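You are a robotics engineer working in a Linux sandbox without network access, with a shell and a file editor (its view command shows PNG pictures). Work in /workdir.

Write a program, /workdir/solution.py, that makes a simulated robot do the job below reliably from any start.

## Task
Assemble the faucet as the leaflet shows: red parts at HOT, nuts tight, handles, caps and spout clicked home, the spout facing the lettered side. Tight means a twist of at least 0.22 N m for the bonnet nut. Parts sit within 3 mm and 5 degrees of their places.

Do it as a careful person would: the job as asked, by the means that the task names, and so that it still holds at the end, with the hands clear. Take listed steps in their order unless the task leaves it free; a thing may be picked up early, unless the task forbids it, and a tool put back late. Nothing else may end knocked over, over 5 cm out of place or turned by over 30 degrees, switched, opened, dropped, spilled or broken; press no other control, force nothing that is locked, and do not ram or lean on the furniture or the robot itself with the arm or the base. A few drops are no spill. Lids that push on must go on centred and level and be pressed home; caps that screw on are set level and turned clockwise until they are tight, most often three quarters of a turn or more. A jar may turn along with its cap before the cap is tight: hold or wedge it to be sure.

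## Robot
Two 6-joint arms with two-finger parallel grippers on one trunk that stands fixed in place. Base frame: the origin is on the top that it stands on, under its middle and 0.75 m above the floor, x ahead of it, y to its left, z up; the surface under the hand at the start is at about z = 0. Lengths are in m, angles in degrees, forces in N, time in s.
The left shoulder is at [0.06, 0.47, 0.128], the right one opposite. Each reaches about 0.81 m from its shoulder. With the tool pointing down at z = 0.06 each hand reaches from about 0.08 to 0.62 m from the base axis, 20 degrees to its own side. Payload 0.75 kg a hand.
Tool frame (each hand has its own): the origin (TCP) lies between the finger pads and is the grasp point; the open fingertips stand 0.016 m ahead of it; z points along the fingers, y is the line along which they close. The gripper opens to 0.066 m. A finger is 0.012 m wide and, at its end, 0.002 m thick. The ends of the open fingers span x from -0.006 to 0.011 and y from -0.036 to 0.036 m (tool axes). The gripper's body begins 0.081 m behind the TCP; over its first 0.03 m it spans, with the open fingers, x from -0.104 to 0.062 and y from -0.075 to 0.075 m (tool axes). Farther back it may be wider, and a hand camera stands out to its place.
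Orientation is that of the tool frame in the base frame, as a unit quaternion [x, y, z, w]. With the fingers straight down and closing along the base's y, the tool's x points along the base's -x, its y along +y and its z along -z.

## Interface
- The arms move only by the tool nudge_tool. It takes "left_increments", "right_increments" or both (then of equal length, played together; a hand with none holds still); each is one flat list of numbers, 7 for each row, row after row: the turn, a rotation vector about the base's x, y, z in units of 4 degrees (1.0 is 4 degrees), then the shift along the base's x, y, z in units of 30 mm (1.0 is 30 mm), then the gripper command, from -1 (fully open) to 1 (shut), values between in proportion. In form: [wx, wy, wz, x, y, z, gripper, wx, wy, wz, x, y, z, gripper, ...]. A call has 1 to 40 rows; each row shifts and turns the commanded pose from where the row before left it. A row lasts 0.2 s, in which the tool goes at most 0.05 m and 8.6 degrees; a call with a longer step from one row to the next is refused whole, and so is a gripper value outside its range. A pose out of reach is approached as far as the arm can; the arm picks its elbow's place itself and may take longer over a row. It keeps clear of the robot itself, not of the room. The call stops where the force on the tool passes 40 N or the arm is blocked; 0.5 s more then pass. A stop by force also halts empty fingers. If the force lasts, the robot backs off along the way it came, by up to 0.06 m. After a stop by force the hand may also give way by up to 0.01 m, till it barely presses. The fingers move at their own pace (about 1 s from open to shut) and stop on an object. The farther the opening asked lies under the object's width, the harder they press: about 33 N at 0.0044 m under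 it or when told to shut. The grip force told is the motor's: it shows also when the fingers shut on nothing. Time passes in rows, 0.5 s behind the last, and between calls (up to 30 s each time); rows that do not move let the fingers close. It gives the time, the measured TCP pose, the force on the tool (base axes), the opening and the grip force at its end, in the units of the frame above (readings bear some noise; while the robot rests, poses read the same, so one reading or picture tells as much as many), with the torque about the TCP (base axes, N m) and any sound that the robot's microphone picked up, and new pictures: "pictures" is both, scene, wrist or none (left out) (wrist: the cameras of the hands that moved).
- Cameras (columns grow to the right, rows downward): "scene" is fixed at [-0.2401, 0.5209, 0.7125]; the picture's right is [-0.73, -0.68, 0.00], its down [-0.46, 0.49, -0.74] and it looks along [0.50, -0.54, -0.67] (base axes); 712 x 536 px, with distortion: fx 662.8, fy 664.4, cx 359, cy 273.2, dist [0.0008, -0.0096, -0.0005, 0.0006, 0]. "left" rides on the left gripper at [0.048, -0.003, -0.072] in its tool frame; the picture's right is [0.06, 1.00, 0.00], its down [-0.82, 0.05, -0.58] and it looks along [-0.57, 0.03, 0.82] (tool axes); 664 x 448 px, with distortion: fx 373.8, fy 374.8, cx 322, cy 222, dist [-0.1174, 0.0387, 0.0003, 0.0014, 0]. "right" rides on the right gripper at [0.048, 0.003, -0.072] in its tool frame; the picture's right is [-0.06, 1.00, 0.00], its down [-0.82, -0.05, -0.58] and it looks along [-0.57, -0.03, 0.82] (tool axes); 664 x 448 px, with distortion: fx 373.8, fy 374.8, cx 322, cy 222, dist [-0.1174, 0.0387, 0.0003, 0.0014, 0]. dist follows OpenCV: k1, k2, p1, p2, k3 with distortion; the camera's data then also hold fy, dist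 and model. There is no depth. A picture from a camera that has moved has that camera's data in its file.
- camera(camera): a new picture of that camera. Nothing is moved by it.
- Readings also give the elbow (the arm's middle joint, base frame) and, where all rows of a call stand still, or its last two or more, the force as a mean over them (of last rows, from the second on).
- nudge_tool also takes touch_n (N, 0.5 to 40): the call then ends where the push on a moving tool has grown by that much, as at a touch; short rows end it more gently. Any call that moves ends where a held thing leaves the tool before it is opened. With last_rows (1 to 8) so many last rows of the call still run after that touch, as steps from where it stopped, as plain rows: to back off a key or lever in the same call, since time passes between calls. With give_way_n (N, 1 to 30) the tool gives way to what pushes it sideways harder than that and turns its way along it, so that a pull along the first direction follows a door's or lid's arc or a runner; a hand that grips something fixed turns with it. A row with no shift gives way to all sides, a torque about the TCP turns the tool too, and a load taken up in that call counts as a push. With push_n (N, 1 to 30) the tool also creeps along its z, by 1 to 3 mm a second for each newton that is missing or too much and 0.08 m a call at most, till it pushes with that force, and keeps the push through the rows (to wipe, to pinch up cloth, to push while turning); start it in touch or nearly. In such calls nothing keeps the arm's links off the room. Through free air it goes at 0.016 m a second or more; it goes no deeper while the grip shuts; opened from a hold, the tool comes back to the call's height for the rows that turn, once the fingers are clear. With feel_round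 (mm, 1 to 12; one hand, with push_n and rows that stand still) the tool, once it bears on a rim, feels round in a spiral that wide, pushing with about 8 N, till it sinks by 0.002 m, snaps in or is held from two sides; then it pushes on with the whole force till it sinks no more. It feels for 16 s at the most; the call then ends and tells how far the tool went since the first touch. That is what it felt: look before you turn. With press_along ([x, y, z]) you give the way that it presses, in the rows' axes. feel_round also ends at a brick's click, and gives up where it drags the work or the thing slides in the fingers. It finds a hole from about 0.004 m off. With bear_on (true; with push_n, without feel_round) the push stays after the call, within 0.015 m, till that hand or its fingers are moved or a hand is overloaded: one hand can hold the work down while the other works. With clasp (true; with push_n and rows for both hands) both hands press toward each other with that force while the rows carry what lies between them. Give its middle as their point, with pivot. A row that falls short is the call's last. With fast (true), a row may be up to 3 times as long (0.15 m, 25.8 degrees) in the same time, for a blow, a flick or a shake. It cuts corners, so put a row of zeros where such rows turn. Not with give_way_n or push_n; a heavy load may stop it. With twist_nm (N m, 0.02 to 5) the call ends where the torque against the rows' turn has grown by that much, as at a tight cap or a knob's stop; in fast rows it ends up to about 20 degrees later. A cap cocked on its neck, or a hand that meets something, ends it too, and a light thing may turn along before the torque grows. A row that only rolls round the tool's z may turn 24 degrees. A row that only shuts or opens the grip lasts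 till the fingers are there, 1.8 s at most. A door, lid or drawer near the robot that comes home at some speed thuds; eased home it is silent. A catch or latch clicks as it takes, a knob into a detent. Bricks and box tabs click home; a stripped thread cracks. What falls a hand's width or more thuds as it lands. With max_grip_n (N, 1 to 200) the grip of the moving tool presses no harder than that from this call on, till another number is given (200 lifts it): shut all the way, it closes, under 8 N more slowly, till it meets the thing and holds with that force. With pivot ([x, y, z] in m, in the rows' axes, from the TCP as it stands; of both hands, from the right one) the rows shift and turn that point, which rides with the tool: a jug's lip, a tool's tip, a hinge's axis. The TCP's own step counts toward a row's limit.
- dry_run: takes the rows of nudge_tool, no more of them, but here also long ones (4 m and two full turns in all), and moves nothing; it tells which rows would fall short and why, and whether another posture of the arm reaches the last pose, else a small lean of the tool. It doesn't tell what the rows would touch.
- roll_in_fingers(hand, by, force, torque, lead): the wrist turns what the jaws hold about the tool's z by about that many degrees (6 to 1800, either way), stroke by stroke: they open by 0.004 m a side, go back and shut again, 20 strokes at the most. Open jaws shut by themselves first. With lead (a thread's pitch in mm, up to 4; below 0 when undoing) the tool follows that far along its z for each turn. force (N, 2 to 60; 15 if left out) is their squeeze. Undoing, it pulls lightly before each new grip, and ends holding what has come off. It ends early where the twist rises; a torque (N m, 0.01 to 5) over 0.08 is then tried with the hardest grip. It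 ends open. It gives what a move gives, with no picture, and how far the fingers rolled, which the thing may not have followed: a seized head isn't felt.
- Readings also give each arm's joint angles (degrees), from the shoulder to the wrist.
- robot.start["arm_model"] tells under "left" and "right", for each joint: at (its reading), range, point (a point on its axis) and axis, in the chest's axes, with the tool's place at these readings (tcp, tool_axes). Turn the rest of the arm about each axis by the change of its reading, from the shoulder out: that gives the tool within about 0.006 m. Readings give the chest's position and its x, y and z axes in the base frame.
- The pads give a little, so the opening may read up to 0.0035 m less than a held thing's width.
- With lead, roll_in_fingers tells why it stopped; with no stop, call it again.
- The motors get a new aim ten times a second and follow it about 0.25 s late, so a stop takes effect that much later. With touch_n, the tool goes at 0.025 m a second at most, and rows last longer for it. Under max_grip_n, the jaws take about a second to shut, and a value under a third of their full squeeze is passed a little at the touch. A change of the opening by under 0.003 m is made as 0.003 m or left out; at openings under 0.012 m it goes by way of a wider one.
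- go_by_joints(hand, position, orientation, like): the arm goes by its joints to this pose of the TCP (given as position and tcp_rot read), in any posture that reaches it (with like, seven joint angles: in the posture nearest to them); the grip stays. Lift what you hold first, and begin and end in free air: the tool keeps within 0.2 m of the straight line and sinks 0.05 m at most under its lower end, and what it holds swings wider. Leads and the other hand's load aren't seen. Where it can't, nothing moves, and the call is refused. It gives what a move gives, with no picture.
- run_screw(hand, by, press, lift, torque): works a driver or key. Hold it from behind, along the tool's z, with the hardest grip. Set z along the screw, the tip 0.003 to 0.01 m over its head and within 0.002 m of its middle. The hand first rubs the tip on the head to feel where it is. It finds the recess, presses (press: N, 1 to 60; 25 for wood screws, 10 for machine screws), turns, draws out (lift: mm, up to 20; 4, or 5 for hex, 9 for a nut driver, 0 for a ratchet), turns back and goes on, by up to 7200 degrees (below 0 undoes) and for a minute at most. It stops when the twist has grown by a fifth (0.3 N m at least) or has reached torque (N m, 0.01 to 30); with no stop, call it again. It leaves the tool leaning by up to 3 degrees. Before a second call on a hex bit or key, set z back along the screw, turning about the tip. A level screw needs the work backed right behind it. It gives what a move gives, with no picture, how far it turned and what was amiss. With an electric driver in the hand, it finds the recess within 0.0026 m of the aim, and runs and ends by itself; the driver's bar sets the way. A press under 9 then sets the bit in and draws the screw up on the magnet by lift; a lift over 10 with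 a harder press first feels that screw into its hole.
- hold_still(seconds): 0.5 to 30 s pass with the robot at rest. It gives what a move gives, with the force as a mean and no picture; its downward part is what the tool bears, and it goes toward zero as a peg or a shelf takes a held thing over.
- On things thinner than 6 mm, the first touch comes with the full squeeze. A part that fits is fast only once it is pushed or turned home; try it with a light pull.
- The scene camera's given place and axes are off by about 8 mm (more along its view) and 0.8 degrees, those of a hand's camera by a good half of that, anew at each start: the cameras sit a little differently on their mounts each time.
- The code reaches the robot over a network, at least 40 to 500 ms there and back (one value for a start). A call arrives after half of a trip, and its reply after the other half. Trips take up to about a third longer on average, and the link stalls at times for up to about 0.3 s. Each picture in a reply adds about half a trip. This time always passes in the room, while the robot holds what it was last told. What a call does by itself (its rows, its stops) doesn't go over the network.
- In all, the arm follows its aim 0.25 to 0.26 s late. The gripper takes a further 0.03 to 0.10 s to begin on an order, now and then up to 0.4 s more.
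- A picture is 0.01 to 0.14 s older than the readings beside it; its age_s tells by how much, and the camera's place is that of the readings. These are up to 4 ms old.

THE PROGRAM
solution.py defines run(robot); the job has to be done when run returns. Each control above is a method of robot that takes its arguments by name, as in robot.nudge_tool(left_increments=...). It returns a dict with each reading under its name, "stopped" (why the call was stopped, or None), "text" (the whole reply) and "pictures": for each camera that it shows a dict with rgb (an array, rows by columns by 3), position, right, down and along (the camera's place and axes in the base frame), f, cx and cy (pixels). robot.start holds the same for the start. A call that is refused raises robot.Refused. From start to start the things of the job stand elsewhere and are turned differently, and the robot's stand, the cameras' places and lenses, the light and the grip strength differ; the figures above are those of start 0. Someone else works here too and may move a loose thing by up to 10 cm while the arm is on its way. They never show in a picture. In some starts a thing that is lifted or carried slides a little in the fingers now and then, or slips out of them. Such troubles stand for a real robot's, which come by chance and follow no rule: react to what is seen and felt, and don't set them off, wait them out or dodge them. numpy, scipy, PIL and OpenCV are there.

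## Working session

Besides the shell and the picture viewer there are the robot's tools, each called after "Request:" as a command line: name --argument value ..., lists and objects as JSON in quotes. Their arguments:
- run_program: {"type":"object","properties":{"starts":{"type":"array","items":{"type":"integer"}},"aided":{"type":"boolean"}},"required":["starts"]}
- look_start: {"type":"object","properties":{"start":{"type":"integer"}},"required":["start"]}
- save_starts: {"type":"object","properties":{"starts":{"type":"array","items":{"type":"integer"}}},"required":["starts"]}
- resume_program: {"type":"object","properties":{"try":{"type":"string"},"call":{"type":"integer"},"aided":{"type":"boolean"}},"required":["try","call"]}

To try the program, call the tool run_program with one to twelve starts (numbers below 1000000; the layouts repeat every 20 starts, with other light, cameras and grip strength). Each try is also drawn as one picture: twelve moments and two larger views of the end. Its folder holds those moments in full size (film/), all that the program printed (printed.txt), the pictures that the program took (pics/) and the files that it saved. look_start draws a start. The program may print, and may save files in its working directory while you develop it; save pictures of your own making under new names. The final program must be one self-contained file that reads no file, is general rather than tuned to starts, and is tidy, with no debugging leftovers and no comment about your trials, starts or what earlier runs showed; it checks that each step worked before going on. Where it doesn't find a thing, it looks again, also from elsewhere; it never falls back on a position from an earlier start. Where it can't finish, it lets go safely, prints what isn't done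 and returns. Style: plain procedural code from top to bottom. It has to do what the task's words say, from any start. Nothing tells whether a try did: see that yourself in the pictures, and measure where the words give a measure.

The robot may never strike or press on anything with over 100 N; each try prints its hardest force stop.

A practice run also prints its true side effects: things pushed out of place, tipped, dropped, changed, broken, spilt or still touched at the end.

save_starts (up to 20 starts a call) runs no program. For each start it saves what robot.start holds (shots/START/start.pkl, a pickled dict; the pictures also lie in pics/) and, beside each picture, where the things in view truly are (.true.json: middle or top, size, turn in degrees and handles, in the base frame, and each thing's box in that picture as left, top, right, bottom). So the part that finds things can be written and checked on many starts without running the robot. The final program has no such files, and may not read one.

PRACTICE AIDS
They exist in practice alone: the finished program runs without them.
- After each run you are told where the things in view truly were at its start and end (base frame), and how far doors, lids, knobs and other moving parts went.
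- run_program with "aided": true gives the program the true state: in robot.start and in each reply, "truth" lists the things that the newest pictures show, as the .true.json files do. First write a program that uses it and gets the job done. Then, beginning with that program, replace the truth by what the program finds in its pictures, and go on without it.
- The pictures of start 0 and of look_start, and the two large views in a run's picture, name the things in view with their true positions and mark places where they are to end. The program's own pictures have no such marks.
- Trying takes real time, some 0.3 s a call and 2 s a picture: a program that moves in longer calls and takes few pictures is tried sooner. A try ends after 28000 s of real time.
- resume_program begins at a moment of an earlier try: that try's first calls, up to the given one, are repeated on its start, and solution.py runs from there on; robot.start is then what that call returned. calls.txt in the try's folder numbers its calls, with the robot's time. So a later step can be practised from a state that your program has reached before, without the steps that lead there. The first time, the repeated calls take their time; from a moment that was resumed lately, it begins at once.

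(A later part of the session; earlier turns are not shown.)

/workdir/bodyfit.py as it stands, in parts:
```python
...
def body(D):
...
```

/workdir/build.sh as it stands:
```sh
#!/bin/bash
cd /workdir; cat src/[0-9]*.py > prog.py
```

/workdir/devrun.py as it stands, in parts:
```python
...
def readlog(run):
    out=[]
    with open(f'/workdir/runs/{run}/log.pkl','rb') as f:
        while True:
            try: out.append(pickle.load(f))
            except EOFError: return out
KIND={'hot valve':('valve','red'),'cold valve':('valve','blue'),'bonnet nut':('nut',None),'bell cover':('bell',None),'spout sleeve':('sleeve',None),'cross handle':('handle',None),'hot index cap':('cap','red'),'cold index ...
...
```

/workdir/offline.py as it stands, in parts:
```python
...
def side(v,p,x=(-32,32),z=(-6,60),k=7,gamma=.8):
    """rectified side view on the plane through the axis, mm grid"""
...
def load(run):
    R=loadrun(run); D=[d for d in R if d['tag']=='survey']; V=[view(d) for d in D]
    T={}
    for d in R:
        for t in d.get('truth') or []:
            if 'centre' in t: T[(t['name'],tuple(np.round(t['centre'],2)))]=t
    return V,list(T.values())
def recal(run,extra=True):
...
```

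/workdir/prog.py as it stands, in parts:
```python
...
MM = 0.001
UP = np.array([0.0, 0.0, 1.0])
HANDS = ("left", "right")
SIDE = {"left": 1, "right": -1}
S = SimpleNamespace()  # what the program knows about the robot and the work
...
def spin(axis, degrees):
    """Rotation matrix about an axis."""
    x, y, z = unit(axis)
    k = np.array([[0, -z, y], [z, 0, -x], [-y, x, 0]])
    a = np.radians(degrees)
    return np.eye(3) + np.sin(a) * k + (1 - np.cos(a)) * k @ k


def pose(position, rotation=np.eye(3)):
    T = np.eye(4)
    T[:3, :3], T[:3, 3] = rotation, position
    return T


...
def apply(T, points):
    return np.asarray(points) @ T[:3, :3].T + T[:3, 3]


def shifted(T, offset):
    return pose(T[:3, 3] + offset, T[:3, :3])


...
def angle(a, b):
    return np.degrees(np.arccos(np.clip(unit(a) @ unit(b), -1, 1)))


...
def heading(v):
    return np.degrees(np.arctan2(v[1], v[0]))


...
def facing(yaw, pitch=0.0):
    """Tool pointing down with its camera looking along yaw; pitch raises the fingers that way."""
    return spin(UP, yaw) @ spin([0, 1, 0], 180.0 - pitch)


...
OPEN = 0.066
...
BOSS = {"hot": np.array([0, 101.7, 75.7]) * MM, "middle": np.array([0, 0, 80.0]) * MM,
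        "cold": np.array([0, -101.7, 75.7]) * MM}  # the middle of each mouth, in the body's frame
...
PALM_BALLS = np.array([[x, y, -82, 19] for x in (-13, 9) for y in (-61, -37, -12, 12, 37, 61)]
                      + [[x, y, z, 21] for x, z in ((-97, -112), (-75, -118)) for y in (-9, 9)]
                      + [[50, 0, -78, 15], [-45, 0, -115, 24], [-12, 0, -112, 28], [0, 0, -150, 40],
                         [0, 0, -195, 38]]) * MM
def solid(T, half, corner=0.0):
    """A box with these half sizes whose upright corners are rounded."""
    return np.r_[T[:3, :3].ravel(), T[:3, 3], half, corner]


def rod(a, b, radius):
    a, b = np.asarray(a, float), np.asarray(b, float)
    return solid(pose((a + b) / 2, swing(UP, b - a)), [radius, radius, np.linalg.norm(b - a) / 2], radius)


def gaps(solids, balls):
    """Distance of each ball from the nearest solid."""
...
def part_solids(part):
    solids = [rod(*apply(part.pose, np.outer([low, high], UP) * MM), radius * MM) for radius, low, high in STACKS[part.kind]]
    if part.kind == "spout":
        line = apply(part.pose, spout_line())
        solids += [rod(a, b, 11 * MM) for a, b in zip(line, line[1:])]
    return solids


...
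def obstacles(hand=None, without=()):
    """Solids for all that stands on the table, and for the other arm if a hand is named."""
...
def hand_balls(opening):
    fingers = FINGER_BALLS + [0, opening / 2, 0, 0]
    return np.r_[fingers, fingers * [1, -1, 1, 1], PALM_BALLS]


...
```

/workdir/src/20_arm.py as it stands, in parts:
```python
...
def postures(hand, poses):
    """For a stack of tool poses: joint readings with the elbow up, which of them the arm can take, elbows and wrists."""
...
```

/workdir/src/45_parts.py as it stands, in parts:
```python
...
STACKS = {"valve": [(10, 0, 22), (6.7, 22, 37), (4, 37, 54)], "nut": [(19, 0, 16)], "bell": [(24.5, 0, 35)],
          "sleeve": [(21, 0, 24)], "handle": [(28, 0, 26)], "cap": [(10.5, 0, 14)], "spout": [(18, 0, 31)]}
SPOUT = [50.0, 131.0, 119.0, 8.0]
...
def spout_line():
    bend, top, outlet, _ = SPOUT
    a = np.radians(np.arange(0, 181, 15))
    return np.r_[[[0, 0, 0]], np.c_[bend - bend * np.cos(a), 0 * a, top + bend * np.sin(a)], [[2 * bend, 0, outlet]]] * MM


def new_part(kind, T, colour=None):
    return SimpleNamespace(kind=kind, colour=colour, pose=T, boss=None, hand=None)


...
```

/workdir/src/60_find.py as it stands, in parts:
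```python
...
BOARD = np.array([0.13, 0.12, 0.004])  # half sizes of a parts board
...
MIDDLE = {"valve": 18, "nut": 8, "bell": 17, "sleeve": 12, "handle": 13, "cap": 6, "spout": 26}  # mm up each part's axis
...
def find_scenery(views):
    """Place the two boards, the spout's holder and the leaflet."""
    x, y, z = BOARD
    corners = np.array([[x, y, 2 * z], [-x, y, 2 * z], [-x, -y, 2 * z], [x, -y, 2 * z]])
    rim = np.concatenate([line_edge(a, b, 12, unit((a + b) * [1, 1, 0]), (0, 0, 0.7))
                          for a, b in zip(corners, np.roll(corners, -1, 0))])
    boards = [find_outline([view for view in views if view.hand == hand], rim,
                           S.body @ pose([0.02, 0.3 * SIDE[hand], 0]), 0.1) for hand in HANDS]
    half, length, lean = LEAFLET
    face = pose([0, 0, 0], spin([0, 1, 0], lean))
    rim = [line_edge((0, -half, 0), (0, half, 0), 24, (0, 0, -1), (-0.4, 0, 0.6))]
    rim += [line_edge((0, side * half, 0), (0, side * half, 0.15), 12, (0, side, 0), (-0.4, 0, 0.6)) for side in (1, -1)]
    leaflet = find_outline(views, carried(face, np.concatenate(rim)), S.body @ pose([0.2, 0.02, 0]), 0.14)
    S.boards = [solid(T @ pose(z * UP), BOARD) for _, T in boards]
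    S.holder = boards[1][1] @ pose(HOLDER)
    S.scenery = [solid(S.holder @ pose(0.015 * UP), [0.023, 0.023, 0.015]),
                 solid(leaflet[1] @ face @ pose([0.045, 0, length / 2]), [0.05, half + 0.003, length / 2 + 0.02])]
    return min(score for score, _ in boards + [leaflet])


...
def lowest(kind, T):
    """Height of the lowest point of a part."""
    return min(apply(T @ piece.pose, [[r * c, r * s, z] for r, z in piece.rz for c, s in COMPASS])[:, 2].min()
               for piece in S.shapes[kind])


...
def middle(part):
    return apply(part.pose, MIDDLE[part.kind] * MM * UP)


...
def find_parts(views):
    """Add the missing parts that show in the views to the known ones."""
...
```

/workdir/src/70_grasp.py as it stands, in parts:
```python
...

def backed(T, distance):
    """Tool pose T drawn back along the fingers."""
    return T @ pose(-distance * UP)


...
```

```bash
cd /workdir; python3 - <<'EOF'
s=open('src/45_parts.py').read()
s=s.replace('"handle": [(28, 0, 26)]','"handle": [(28, 0, 18.5), (5, 18.5, 26)]')
open('src/45_parts.py','w').write(s)
s=open('src/60_find.py').read()
s=s.replace('''    S.boards = [solid(T @ pose(z * UP), BOARD) for _, T in boards]
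''','''    S.boards = np.array([solid(T @ pose(z * UP), BOARD) for _, T in boards])
''')
open('src/60_find.py','w').write(s)
EOF
cat > src/65_plan.py <<'EOF'
# ---------------------------------------------------------------- planning how to take a part and where to put it

PINCH = np.array([2.0, 0.0, 11.0]) * MM  # the point between the fingertips that meets the part's axis
HOLD = {"valve": (29.5, 13.4), "nut": (8.0, 37.4), "bell": (13.0, 47.0), "sleeve": (12.0, 40.4),
        "handle": (18.5, 20.4), "cap": (7.0, 20.5), "spout": (125.0, 16.0)}  # mm up the axis where it is held, its width there
SEAT = {"valve": 56.0, "nut": 65.0, "bell": 56.5, "sleeve": 56.5, "handle": 96.0, "cap": 118.5, "spout": 60.0}  # mm, of the foot
LEAN = {"valve": 30, "nut": 20, "bell": 30, "sleeve": 30, "handle": 20, "cap": 25, "spout": 56}  # of the tool at mounting
REGRASP = 7.0  # the cost of putting a part down and taking it again


def turns(kind):
    """The turns about its axis that leave a part looking the same."""
    step = {"handle": 90, "spout": 360}.get(kind, 15)
    return np.array([pose([0, 0, 0], spin(UP, yaw)) for yaw in range(0, 360, step)])


def grasps(kind):
    """Tool poses in the part's frame; the grasps of one row hold it in the same way."""
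    height = HOLD[kind][0]
    holds = [(height, 45 if kind == "handle" else 0, pitch) for pitch in range(-180, 180, 5)]
    if kind == "spout":
        holds = [(height, yaw, pitch) for yaw in (0, 180) for pitch in range(-20, 21, 5)]
        holds += [(z, yaw, pitch) for z in (70, 105) for yaw in range(0, 360, 15) for pitch in range(-90, 91, 10)]
    tools = np.array([pose(z * MM * UP, facing(yaw, pitch)) @ pose(-PINCH) for z, yaw, pitch in holds])
    return turns(kind)[None] @ tools[:, None]


def opening_for(kind):
    return min(OPEN, (HOLD[kind][1] + 20) * MM)


def strain(hand, poses):
    """How awkward each tool pose is for the arm; infinite where it cannot take it."""
    q, possible, elbow, wrist = postures(hand, poses)
    shoulder = S.arm[hand].points[1]
    tilt = np.degrees(np.arccos(np.clip(-poses[:, 2, 2], -1, 1)))
    cost = (np.maximum(np.linalg.norm(wrist - shoulder, axis=1) - 0.47, 0) / 0.04) ** 2 + (tilt / 25) ** 2
    cost += (q[:, 3] / 1.2) ** 2 + (np.maximum(0.7 - q[:, 4], 0) / 0.2) ** 2 + (q[:, 5] / 2.4) ** 4
    return np.where(possible & (tilt < 57) & (SIDE[hand] * (elbow[:, 1] - shoulder[1]) < 0.075), cost, np.inf), elbow, wrist


def grasp_costs(hand, part, T, tools):
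    """The cost of each tool pose for taking or leaving the part when it is at T, with the ways there and away."""
    flat = tools.reshape(-1, 4, 4)
    stops = [flat, flat @ pose(-0.045 * UP), pose(0.05 * UP) @ flat]
    cost = np.mean([strain(hand, poses)[0] for poses in stops], 0)
    live = np.isfinite(cost)
    solids = obstacles(without=[part])
    if part.kind == "spout":
        line = apply(T, spout_line())
        solids = np.r_[solids, [rod(a, b, 9 * MM) for a, b in zip(line[2:], line[3:])], part_solids(new_part("spout", T))[:1]]
    solids = solids[[gaps(one[None], np.array([[*T[:3, 3], 0.0]]))[0] < 0.3 for one in solids]]
    own = hand_balls(opening_for(part.kind))
    own[-len(PALM_BALLS):, 3] += 0.005
    for poses in stops * bool(live.any()):
        elbow, wrist = strain(hand, poses[live])[1:]
        centres = np.concatenate([own[:, :3] @ poses[live, :3, :3].transpose(0, 2, 1) + poses[live, None, :3, 3],
                                  (0.7 * wrist + 0.3 * elbow)[:, None]], 1)
        balls = np.c_[centres.reshape(-1, 3), np.tile([*own[:, 3], 0.05], len(centres))]
        room = gaps(solids, balls).reshape(len(centres), -1).min(1)
        floor = np.minimum(gaps(S.boards, balls), balls[:, 2] - balls[:, 3]).reshape(len(centres), -1).min(1)
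        cost[live] += (np.maximum(0.012 - room, 0) / 0.006) ** 2 + (np.maximum(0.003 - floor, 0) / 0.002) ** 2
        cost[live] += np.where((room < 0.002) | (floor < -0.001), np.inf, 0)
    return cost.reshape(tools.shape[:-2])


def seat_pose(kind, boss):
    """Where a part belongs; the spout's arc points to the lettered side."""
    return S.body @ pose(BOSS[boss] * [1, 1, 0] + SEAT[kind] * MM * UP, spin(UP, 180))


def spots(part, count):
    """Level, free places that both arms reach, the best first and well apart."""
    x, y = np.mgrid[0.12:0.48:0.012, -0.36:0.36:0.012]
    points = np.c_[x.ravel(), y.ravel(), np.zeros(x.size)]
    foot = STACKS[part.kind][0][0] * MM + 0.008
    room = gaps(obstacles(without=[part]), np.c_[points + 0.02 * UP, np.full(x.size, foot)])
    edge = gaps(S.boards * ([1] * 14 + [99, 1]), np.c_[points, np.zeros(x.size)])
    points[:, 2] = 2 * BOARD[2] * (edge < 0)
    leans = np.array([pose(0.04 * UP, facing(yaw, pitch)) for yaw in range(-90, 91, 45) for pitch in (-25, -12, 0, 12, 25)])
    tools = (np.array([pose(point) for point in points])[:, None] @ leans).reshape(-1, 4, 4)
    costs = [np.minimum(strain(hand, tools)[0].reshape(len(points), -1).min(1), 15) for hand in HANDS]
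    cost = sum(costs) + (np.maximum(0.05 - room, 0) / 0.02) ** 2
    chosen = []
    for k in np.argsort(cost):
        if room[k] > 0.006 and abs(edge[k]) > foot and all(np.linalg.norm(points[k] - other) > 0.033 for other in chosen):
            chosen.append(points[k])
    return chosen[:count]


def roomy_spots(part, count):
    """Level places with room all round, where the part can lie and be taken from any side."""
    x, y = np.mgrid[0.15:0.45:0.02, -0.5:0.5:0.02]
    points = np.c_[x.ravel(), y.ravel(), np.zeros(x.size)]
    room = gaps(obstacles(without=[part]), np.c_[points + 0.02 * UP, np.zeros(x.size)])
    edge = gaps(S.boards * ([1] * 14 + [99, 1]), np.c_[points, np.zeros(x.size)])
    points[:, 2] = 2 * BOARD[2] * (edge < 0)
    span = np.hypot(points[:, 0] - 0.06, np.abs(points[:, 1]) - 0.47)
    cost = np.abs(span - 0.38) - 2 * np.minimum(room, 0.1) + 0.3 * np.linalg.norm(points - middle(part), axis=1)
    chosen = []
    for k in np.argsort(cost):
        if room[k] > 0.04 and abs(edge[k]) > 0.035 and all(np.linalg.norm(points[k] - other) > 0.06 for other in chosen):
            chosen.append(points[k])
    return chosen[:count]


def rests(part):
    """Poses in which the part could be put down on the way."""
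    poses = []
    if part.kind != "spout":
        poses = [pose(point, spin(UP, yaw)) for point in spots(part, 12) for yaw in (0, 30, 60)[:3 if part.kind == "handle" else 1]]
    if part.pose[2, 2] < 0.7:
        for point in roomy_spots(part, 3):
            poses += [pose(point)] * (part.kind != "spout")
            for yaw in range(0, 360, 45):
                R = spin(UP, yaw) @ spin([1, 0, 0], 90)
                T = pose(point - R[:, 2] * MIDDLE[part.kind] * MM, R)
                poses.append(shifted(T, (point[2] - lowest(part.kind, T)) * UP))
    return poses


def plan(part, boss):
    """The next move for a part: the hand, its grasp in the part's frame and where to put it (None: on the boss)."""
    tools = grasps(part.kind)
    upright = -tools[:, 0, 2, 2] > np.cos(np.radians(LEAN[part.kind] + 0.1))

    def costs(T):
        return np.array([grasp_costs(hand, part, T, T @ tools) for hand in HANDS])

    first, last = costs(part.pose), np.where(upright, 2 * costs(seat_pose(part.kind, boss)).min(2), np.inf)
    stops = [] if (first.min(2) + last).min() < last.min() + REGRASP else rests(part)
    nodes = np.array([costs(T).min(2) for T in stops] + [last])
    ahead = np.r_[np.full(len(stops), np.inf), 0.0]
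    for _ in range(3):
        ahead[:-1] = REGRASP + ((nodes[:-1, None] + nodes[None]).min((2, 3)) + ahead).min(1)
    total = first.min(2) + nodes + ahead[:, None, None]
    stop, k, row = np.unravel_index(total.argmin(), total.shape)
    if not np.isfinite(total.min()):
        return None
    return SimpleNamespace(hand=HANDS[k], grasp=tools[row, first[k, row].argmin()], stop=(stops + [None])[stop], cost=total.min())
EOF
python3 - <<'EOF'
s=open('/workdir/src/70_grasp.py').read()
i=s.index('PINCH ='); j=s.index('def backed')
open('/workdir/src/70_grasp.py','w').write(s[:i]+s[j:])
EOF
./build.sh
cat > tmp/plan.py <<'EOF'
from offline import *
import json,os
from devrun import KIND
def truth(s):
    T={}
    for f in glob.glob(f'shots/{s}/pics/*.true.json'):
        j=json.load(open(f)); j=j if isinstance(j,list) else j.get('things',j)
        for t in j:
            if 'centre' in t: T[(t['name'],tuple(np.round(t['centre'],3)))]=t
    return list(T.values())
JOBS=[('valve','red','hot'),('valve','blue','cold'),('nut',None,'hot'),('nut',None,'cold'),('sleeve',None,'middle'),('bell',None,'hot'),('bell',None,'cold'),('handle',None,'hot'),('handle',None,'cold'),('cap','red','hot'),('cap','blue','cold'),('spout',None,'middle')]
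for s in eval(os.environ['L']):
    if os.path.exists(f'runs/022_start{s}'):
        V,T=recal(f'022_start{s}'); find_scenery(V); find_parts(V); pickle.dump({k:v for k,v in vars(S).items() if k not in('reply','calibration')},open(f'tmp/state{s}.pkl','wb'))
EOF
export OMP_NUM_THREADS=1 OPENBLAS_NUM_THREADS=1; L="(1,3,4,5,8)" python3 - < tmp/plan.py & L="(11,15,16,19)" python3 - < tmp/plan.py; wait
cat > tmp/plan2.py <<'EOF'
from offline import *
import os
JOBS=[('valve','red','hot'),('valve','blue','cold'),('nut',None,'hot'),('nut',None,'cold'),('sleeve',None,'middle'),('bell',None,'hot'),('bell',None,'cold'),('handle',None,'hot'),('handle',None,'cold'),('cap','red','hot'),('cap','blue','cold'),('spout',None,'middle')]
for s in eval(os.environ['L']):
    vars(S).update(pickle.load(open(f'tmp/state{s}.pkl','rb'))); t0=time.time(); line=''
    for k,c,b in JOBS:
        p=[p for p in S.parts if p.kind==k and p.colour==c and p.boss is None][0]; line+=f' | {k[:2]}{b[0].upper()}'
        for _ in range(4):
            m=plan(p,b)
            if m is None: line+=' NONE'; break
            T=p.pose@m.grasp; line+=f' {m.hand[0]}{m.cost:.0f}/t{angle(T[:3,2],-UP):.0f}'
            if m.stop is None: line+=f'/{angle(m.grasp[:3,2],-UP):.0f}'+(f' z{apply(m.grasp,PINCH)[2]*1e3:.0f} y{heading(np.cross(m.grasp[:3,1],UP)):.0f}' if k=='spout' else ''); break
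            p.pose=m.stop; line+=f'>({p.pose[0,3]*100:.0f},{p.pose[1,3]*100:.0f}{"" if p.pose[2,2]>.9 else "L"})'
        p.pose=seat_pose(k,b); p.boss=b
    print(s,f'{time.time()-t0:.0f}s',S.body[:2,3],line,flush=True)
EOF
L="(1,3,4,5,8)" python3 - < tmp/plan2.py & L="(11,15,16,19)" python3 - < tmp/plan2.py; wait
```

```text
11 7s [ 0.3  -0.12]  | vaH l19/t12>(13,-8) r5/t15/15 | vaC l10/t10>(19,-2) r3/t0/0 | nuH l7/t20/20 | nuC l8/t5>(18,-1) r0/t5/5 | slM r4/t11/20 | beH r4/t20/20 | beC l9/t15>(18,-1) r1/t5/5 | haH r3/t20/20 | haC r1/t10/10 | caH r7/t20/20 | caC r2/t0/0 | spM r6/t3/5 z125 y180
1 8s [ 0.31 -0.07]  | vaH l5/t16/15 | vaC r23/t44>(15,-10) r3/t5/5 | nuH l2/t15/15 | nuC l8/t5>(19,1) r1/t5/5 | slM r3/t0/0 | beH l2/t15/15 | beC l9/t15>(18,-2) r1/t0/0 | haH r8/t20/20 | haC r0/t0/0 | caH r13/t25/25 | caC r2/t0/0 | spM r13/t8/5 z125 y0
15 6s [ 0.27 -0.12]  | vaH l6/t20/20 | vaC l17/t7>(14,-8) r3/t10/10 | nuH l5/t15/15 | nuC l11/t10>(16,-1) r2/t10/10 | slM r1/t0/0 | beH l3/t5/20 | beC l12/t15>(13,0) r3/t20/20 | haH r2/t15/15 | haC r0/t0/0 | caH r8/t20/20 | caC r2/t0/0 | spM r4/t3/5 z125 y180
16 6s [ 0.28 -0.11]  | vaH l6/t20/20 | vaC l10/t10>(18,-2) r2/t0/0 | nuH l8/t10/10 | nuC l10/t5>(17,1) r1/t10/10 | slM r2/t8/10 | beH l4/t20/20 | beC r8/t32/25 | haH r4/t20/20 | haC r0/t0/0 | caH r8/t9/20 | caC r2/t0/0 | spM r6/t2/5 z125 y180
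3 19s [ 0.31 -0.07]  | vaH l27/t7>(40,31L) l20/t45>(41,32) l5/t15/15 | vaC l10/t15>(19,-2) r3/t0/0 | nuH l2/t15/15 | nuC l8/t0>(19,2) r1/t10/10 | slM r2/t5/5 | beH l3/t15/15 | beC l8/t15>(19,-2) r1/t0/0 | haH r8/t20/20 | haC r0/t5/5 | caH r43/t45>(43,-42L) r28/t55>(13,0) l8/t20/20 | caC NONE | spM r13/t8/5 z125 y0
19 12s [0.31 0.03]  | vaH l2/t0/0 | vaC l11/t10>(19,0) r3/t10/10 | nuH l0/t0/0 | nuC l9/t5>(19,0) r1/t10/10 | slM r7/t25/25 | beH l0/t0/0 | beC l8/t15/30 | haH r8/t10>(20,-1) l1/t10/10 | haC r1/t10/10 | caH r42/t35>(41,-32L) r23/t55>(14,6) l4/t10/10 | caC r5/t10/10 | spM NONE
4 7s [ 0.32 -0.07]  | vaH l4/t15/15 | vaC l10/t10>(19,-1) r3/t5/5 | nuH l2/t15/15 | nuC l8/t5>(19,-1) r0/t5/5 | slM r4/t1/15 | beH l2/t15/15 | beC l9/t10>(19,-2) r1/t0/0 | haH r12/t10>(19,-2) l2/t20/20 | haC r0/t0/0 | caH r9/t12/25 | caC r5/t13/15 | spM r13/t8/5 z125 y0
5 6s [ 0.28 -0.11]  | vaH l6/t20/20 | vaC r11/t25/25 | nuH NONE | nuC l9/t10>(17,0) r1/t10/10 | slM r1/t0/0 | beH l3/t7/20 | beC l10/t15>(16,-2) r1/t10/10 | haH r3/t20/20 | haC r0/t5/5 | caH r9/t20/20 | caC r2/t0/0 | spM r5/t2/5 z125 y180
8 7s [ 0.32 -0.07]  | vaH l5/t15/15 | vaC l10/t15>(20,-4) r2/t0/0 | nuH l2/t15/15 | nuC l8/t10>(19,0) r1/t10/10 | slM r3/t6/5 | beH l3/t15/15 | beC l9/t10>(19,0) r1/t10/10 | haH r9/t20/20 | haC r0/t0/0 | caH r11/t25/25 | caC r5/t27/10 | spM r14/t7/5 z125 y0
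```

```bash
cd /workdir; ls runs/010_start0 runs/009_start0; for r in 009 010 011; do echo == $r; cut -c1-200 runs/${r}_start0/dev.txt | tail -22; done; python3 - <<'EOF'
from devrun import *
for run in ('009_start0','010_start0'):
    for d in readlog(run):
        if d['call']=='roll_in_fingers': print(run,d['n'],d['kw'],{k:v for k,v in d.items() if not k.startswith(('left','right','chest')) and k not in('text','truth','kw')})
EOF
```

```text
runs/009_start0:
a1.png
a2.png
a3.png
a4.png
calls.txt
ck_nutset.pkl
dev.txt
film
film.png
log.pkl
pics
printed.txt
rec
solution.py

runs/010_start0:
a4.png
calls.txt
ck_tight.pkl
dev.txt
film
film.png
log.pkl
pics
printed.txt
rec
solution.py
== 009
[98 t148]   z 68.0 [-0.4  0.4 68.6] F[-1.8  0.2  6.5] M[0.16 0.01 0.01] w37.0 g32.9
[99 t149]   z 66.0 [-0.4  0.5 68.6] F[-1.4  1.6 10.1] M[ 0.37 -0.01  0.04] w37.0 g32.4
[100 t150]   z 64.0 [-0.3  0.4 68.5] F[-1.7  3.  15.4] M[0.24 0.23 0.01] w37.0 g33.1
[101 t151] [-0.3  0.4 68.6] F[ 0.5 -0.3 -1.8] M[ 0.08 -0.05  0.03] w37.0 g33.0
[102 t152] [([0.279, 0.159, 0.016], 32.0, 0, [0.008, 0.024]), ([0.26, 0.082, 0.078], -23.0, 0, [0.07, 0.086])] [([0.26, 0.081, 0.083], -68.0, 0, [0.056, 0.11])]
[102 t152] CHECKPOINT nutset 102
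[103 t160] [ 0.2 -1.9 64.7] F[ 0.5 -1.7  1. ] M[ 0.1   0.07 -0.01] w57.4 g0.0 ['fingers rolled: 120.0', 'strokes: 2']
[104 t161] [([0.279, 0.159, 0.016], 32.0, 0, [0.008, 0.024]), ([0.26, 0.082, 0.077], -143.0, 0, [0.069, 0.085])] [([0.26, 0.081, 0.083], -68.0, 0, [0.056, 0.11])] [([0.26, -0.02, 0.04], -90.0, 0, [0.0
[105 t178] [ 0.3  0.1 66.2] F[-0.5  1.2 -0.5] M[-0.02  0.    0.04] w57.3 g0.2 ['fingers rolled: 120.0', 'strokes: 3']
[106 t179] [([0.279, 0.159, 0.016], 32.0, 0, [0.008, 0.024]), ([0.261, 0.082, 0.077], 103.0, 0, [0.069, 0.085])] [([0.261, 0.081, 0.083], -68.0, 0, [0.056, 0.11])] [([0.26, -0.02, 0.04], -90.0, 0, [0.
[107 t196] [ 0.1  1.3 65.5] F[ 1.  -0.9 -0.1] M[-0.06 -0.07 -0.01] w57.0 g0.1 ['fingers rolled: 120.0', 'strokes: 3']
[108 t197] [([0.279, 0.159, 0.016], 32.0, 0, [0.008, 0.024]), ([0.261, 0.082, 0.076], -15.0, 0, [0.068, 0.084])] [([0.261, 0.081, 0.083], -68.0, 0, [0.056, 0.11])] [([0.26, -0.02, 0.04], -90.0, 0, [0.
[109 t214] [ 0.1  1.5 65.4] F[-0.2  0.6 -0.4] M[-0.06 -0.05  0.03] w56.2 g0.2 ['fingers rolled: 120.0', 'strokes: 3']
[110 t215] [([0.279, 0.159, 0.016], 32.0, 0, [0.008, 0.024]), ([0.261, 0.082, 0.076], -134.0, 0, [0.068, 0.084])] [([0.261, 0.081, 0.083], -68.0, 0, [0.056, 0.11])] [([0.26, -0.02, 0.04], -90.0, 0, [0
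[111 t231] [ 0.2  1.5 65.1] F[-0.5 -1.2 -0.2] M[ 0.04 -0.08  0.02] w56.5 g0.0 ['fingers rolled: 120.0', 'strokes: 3']
[112 t232] [([0.279, 0.159, 0.016], 32.0, 0, [0.008, 0.024]), ([0.261, 0.082, 0.075], 111.0, 0, [0.067, 0.083])] [([0.261, 0.081, 0.083], -68.0, 0, [0.056, 0.11])] [([0.26, -0.02, 0.04], -90.0, 0, [0.
[113 t249] [ 0.   2.4 64.1] F[ 0.7 -1.8  1. ] M[ 0.08  0.04 -0.01] w57.4 g0.0 ['fingers rolled: 120.0', 'strokes: 3']
[114 t250] [([0.279, 0.159, 0.016], 32.0, 0, [0.008, 0.024]), ([0.261, 0.082, 0.075], -7.0, 0, [0.067, 0.083])] [([0.261, 0.081, 0.083], -68.0, 0, [0.056, 0.11])] [([0.26, -0.02, 0.04], -90.0, 0, [0.0
[115 t267] [ 0.4  1.7 63.9] F[ 0.3 -1.4  0.2] M[ 0.07  0.03 -0.02] w56.8 g0.1 ['fingers rolled: 120.0', 'strokes: 3']
[116 t268] [([0.279, 0.159, 0.016], 32.0, 0, [0.008, 0.024]), ([0.261, 0.082, 0.074], -126.0, 0, [0.066, 0.082])] [([0.261, 0.081, 0.083], -68.0, 0, [0.056, 0.11])] [([0.26, -0.02, 0.04], -90.0, 0, [0
[117 t285] [ 1.1  2.2 63.9] F[-0.7 -0.1  0. ] M[-0.03 -0.01  0.01] w56.3 g0.0 ['fingers rolled: 120.0', 'strokes: 3']
[118 t286] [([0.279, 0.159, 0.016], 32.0, 0, [0.008, 0.024]), ([0.261, 0.082, 0.074], 115.0, 0, [0.066, 0.082])] [([0.261, 0.081, 0.083], -68.0, 0, [0.056, 0.11])] [([0.26, -0.02, 0.04], -90.0, 0, [0.
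== 010
left_contact_force: [0.0, -0.9, 0.3]
left_mean force: [0.94, -1.38, 0.64]
left_ft_torque: [0.08, 0.02, -0.03]
left_grip_width: 0.057
left_grip_force: 0.0
left_joint angles: [63.9, 20.0, 0.0, 90.2, -2.7, 70.1, -29.3]
left_elbow: [0.1299, 0.327, 0.3901]
right_position: [0.3289, -0.3498, 0.2986]
right_tcp_rot: [0.015, 0.999, -0.03, 0.003]
right_contact_force: [0.4, -0.2, -1.2]
right_mean force: [-0.13, 0.09, -0.27]
right_ft_torque: [-0.02, -0.03, 0.01]
right_grip_width: 0.066
right_grip_force: 0.1
right_joint angles: [26.2, -10.2, 0.0, 87.8, -3.2, 103.6, 27.2]
right_elbow: [0.065, -0.4671, 0.434]
chest position: [-0.0001, 0.0001, 0.128]
chest axes: [[1.0, 0.0, 0.0], [0.0, 1.0, 0.0], [0.0, 0.0, 1.0]]
fingers rolled: 140.0
strokes: 4
stopped: the twist at the wrist rose to the torque asked for
[127 t321] CHECKPOINT tight 127
== 011
[133 t338] [([0.261, 0.082, 0.073], -60.0, 0, [0.065, 0.081])] [([0.261, 0.081, 0.083], -68.0, 0, [0.056, 0.11])] [([0.26, -0.02, 0.04], -90.0, 0, [0.0, 0.08])]
[134 t351]    >> roll_in_fingers the twist at the wrist rose to the torque asked for ['fingers rolled: 0.0', 'strokes: 2', 'stopped: the twist at the wrist rose to the torque asked for']
[134 t351] 0.3 [-0.2  0.4 65.4] F[-0.9  0.5 -0.6] M[-0.07 -0.08 -0.03] w56.2 g0.0 ['fingers rolled: 0.0', 'strokes: 2', 'stopped: the twist at the wrist rose to the torque asked for']
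[135 t352] [([0.261, 0.082, 0.073], -61.0, 0, [0.065, 0.081])] [([0.261, 0.081, 0.083], -68.0, 0, [0.056, 0.11])] [([0.26, -0.02, 0.04], -90.0, 0, [0.0, 0.08])]
[136 t368] 0.4 [ 0.7  1.1 66. ] F[-0.1  0.7  0. ] M[0.06 0.04 0.03] w56.5 g0.2 ['fingers rolled: 60.0', 'strokes: 2']
[137 t369] [([0.261, 0.082, 0.073], -61.0, 0, [0.065, 0.081])] [([0.261, 0.081, 0.083], -68.0, 0, [0.056, 0.11])] [([0.26, -0.02, 0.04], -90.0, 0, [0.0, 0.08])]
[146 t384] 0.5 [-0.1 -1.9 65.8] F[ 1.3 -2.1 -0.8] M[-0.06  0.01  0.02] w57.4 g0.0 ['fingers rolled: 60.0', 'strokes: 1']
[147 t385] [([0.261, 0.082, 0.073], -62.0, 0, [0.065, 0.081])] [([0.261, 0.081, 0.083], -68.0, 0, [0.056, 0.11])] [([0.26, -0.02, 0.04], -90.0, 0, [0.0, 0.08])]
[154 t406] 0.65 [ 6.6 -1.9 67. ] F[-0.6  0.4 -0.7] M[ 0.02 -0.02 -0.05] w57.7 g0.1 ['fingers rolled: 60.0', 'strokes: 1']
[155 t407] [([0.252, 0.088, 0.073], -60.0, 0, [0.065, 0.081])] [([0.252, 0.087, 0.083], -66.0, 0, [0.056, 0.11])] [([0.256, -0.014, 0.04], -88.0, 0, [0.0, 0.08])]
[164 t445]    >> roll_in_fingers it turns too hard, or the strokes slip, at about 0.29 N m ['fingers rolled: 47.0', 'strokes: 2', 'stopped: it turns too hard, or the strokes slip, at about 0.29 N m']
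[164 t445] 0.8 [ 9.4  5.7 63.6] F[ 1.  -1.3 -0.2] M[ 0.01 -0.02 -0.01] w65.8 g0.0 ['fingers rolled: 47.0', 'strokes: 2', 'stopped: it turns too hard, or the strokes slip, at about 0.29 N m']
[165 t446] [([0.241, 0.09, 0.073], -56.0, 0, [0.065, 0.081])] [([0.241, 0.09, 0.083], -63.0, 0, [0.056, 0.11])] [([0.251, -0.011, 0.04], -85.0, 0, [0.0, 0.08])]
[171 t454]    >> roll_in_fingers the jaws are shut, and hold nothing ['fingers rolled: 0.0', 'strokes: 0', 'stopped: the jaws are shut, and hold nothing']
[171 t454] 1.0 [ 7.4  3.1 65.3] F[ 2.9  2.9 -0.5] M[-0.04 -0.08 -0.03] w0.0 g11.0 ['fingers rolled: 0.0', 'strokes: 0', 'stopped: the jaws are shut, and hold nothing']
[172 t455] [([0.241, 0.09, 0.073], -56.0, 0, [0.065, 0.081])] [([0.241, 0.09, 0.083], -63.0, 0, [0.056, 0.11])] [([0.251, -0.011, 0.04], -85.0, 0, [0.0, 0.08])]
[183 t466]    >> roll_in_fingers the jaws are shut, and hold nothing ['fingers rolled: 0.0', 'strokes: 0', 'stopped: the jaws are shut, and hold nothing']
[183 t466] 1.3 [-4.3 -2.7 66.4] F[4.  2.4 0.8] M[-0.08 -0.11 -0.01] w0.0 g11.0 ['fingers rolled: 0.0', 'strokes: 0', 'stopped: the jaws are shut, and hold nothing']
[184 t467] [([0.232, 0.091, 0.073], -54.0, 0, [0.065, 0.081])] [([0.232, 0.09, 0.083], -61.0, 0, [0.056, 0.11])] [([0.246, -0.01, 0.04], -82.0, 0, [0.0, 0.08])]
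[195 t478]    >> roll_in_fingers the jaws are shut, and hold nothing ['fingers rolled: 0.0', 'strokes: 0', 'stopped: the jaws are shut, and hold nothing']
[195 t478] 1.7 [-0.6  0.6 65.7] F[ 1.7 -2.6 -1.2] M[0.04 0.07 0.03] w0.0 g11.1 ['fingers rolled: 0.0', 'strokes: 0', 'stopped: the jaws are shut, and hold nothing']
[196 t479] [([0.232, 0.091, 0.073], -54.0, 0, [0.065, 0.081])] [([0.232, 0.09, 0.083], -61.0, 0, [0.056, 0.11])] [([0.246, -0.01, 0.04], -82.0, 0, [0.0, 0.08])]
009_start0 103 {'hand': 'left', 'by': 120, 'force': 20, 'torque': 0.3, 'lead': 2} {'stopped': None, 't': 159.7, 'fingers rolled': 120.0, 'strokes': 2, 'call': 'roll_in_fingers', 'n': 103, 'tag': ''}
009_start0 105 {'hand': 'left', 'by': 120, 'force': 20, 'torque': 0.3, 'lead': 2} {'stopped': None, 't': 178.0, 'fingers rolled': 120.0, 'strokes': 3, 'call': 'roll_in_fingers', 'n': 105, 'tag': ''}
009_start0 107 {'hand': 'left', 'by': 120, 'force': 20, 'torque': 0.3, 'lead': 2} {'stopped': None, 't': 195.8, 'fingers rolled': 120.0, 'strokes': 3, 'call': 'roll_in_fingers', 'n': 107, 'tag': ''}
009_start0 109 {'hand': 'left', 'by': 120, 'force': 20, 'torque': 0.3, 'lead': 2} {'stopped': None, 't': 213.8, 'fingers rolled': 120.0, 'strokes': 3, 'call': 'roll_in_fingers', 'n': 109, 'tag': ''}
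009_start0 111 {'hand': 'left', 'by': 120, 'force': 20, 'torque': 0.3, 'lead': 2} {'stopped': None, 't': 231.4, 'fingers rolled': 120.0, 'strokes': 3, 'call': 'roll_in_fingers', 'n': 111, 'tag': ''}
009_start0 113 {'hand': 'left', 'by': 120, 'force': 20, 'torque': 0.3, 'lead': 2} {'stopped': None, 't': 249.4, 'fingers rolled': 120.0, 'strokes': 3, 'call': 'roll_in_fingers', 'n': 113, 'tag': ''}
009_start0 115 {'hand': 'left', 'by': 120, 'force': 20, 'torque': 0.3, 'lead': 2} {'stopped': None, 't': 267.4, 'fingers rolled': 120.0, 'strokes': 3, 'call': 'roll_in_fingers', 'n': 115, 'tag': ''}
009_start0 117 {'hand': 'left', 'by': 120, 'force': 20, 'torque': 0.3, 'lead': 2} {'stopped': None, 't': 285.1, 'fingers rolled': 120.0, 'strokes': 3, 'call': 'roll_in_fingers', 'n': 117, 'tag': ''}
010_start0 126 {'hand': 'left', 'by': 180, 'force': 20, 'torque': 0.3, 'lead': 1.5} {'stopped': 'the twist at the wrist rose to the torque asked for', 't': 319.9, 'fingers rolled': 140.0, 'strokes': 4, 'call': 'roll_in_fingers', 'n': 126, 'tag': ''}
```

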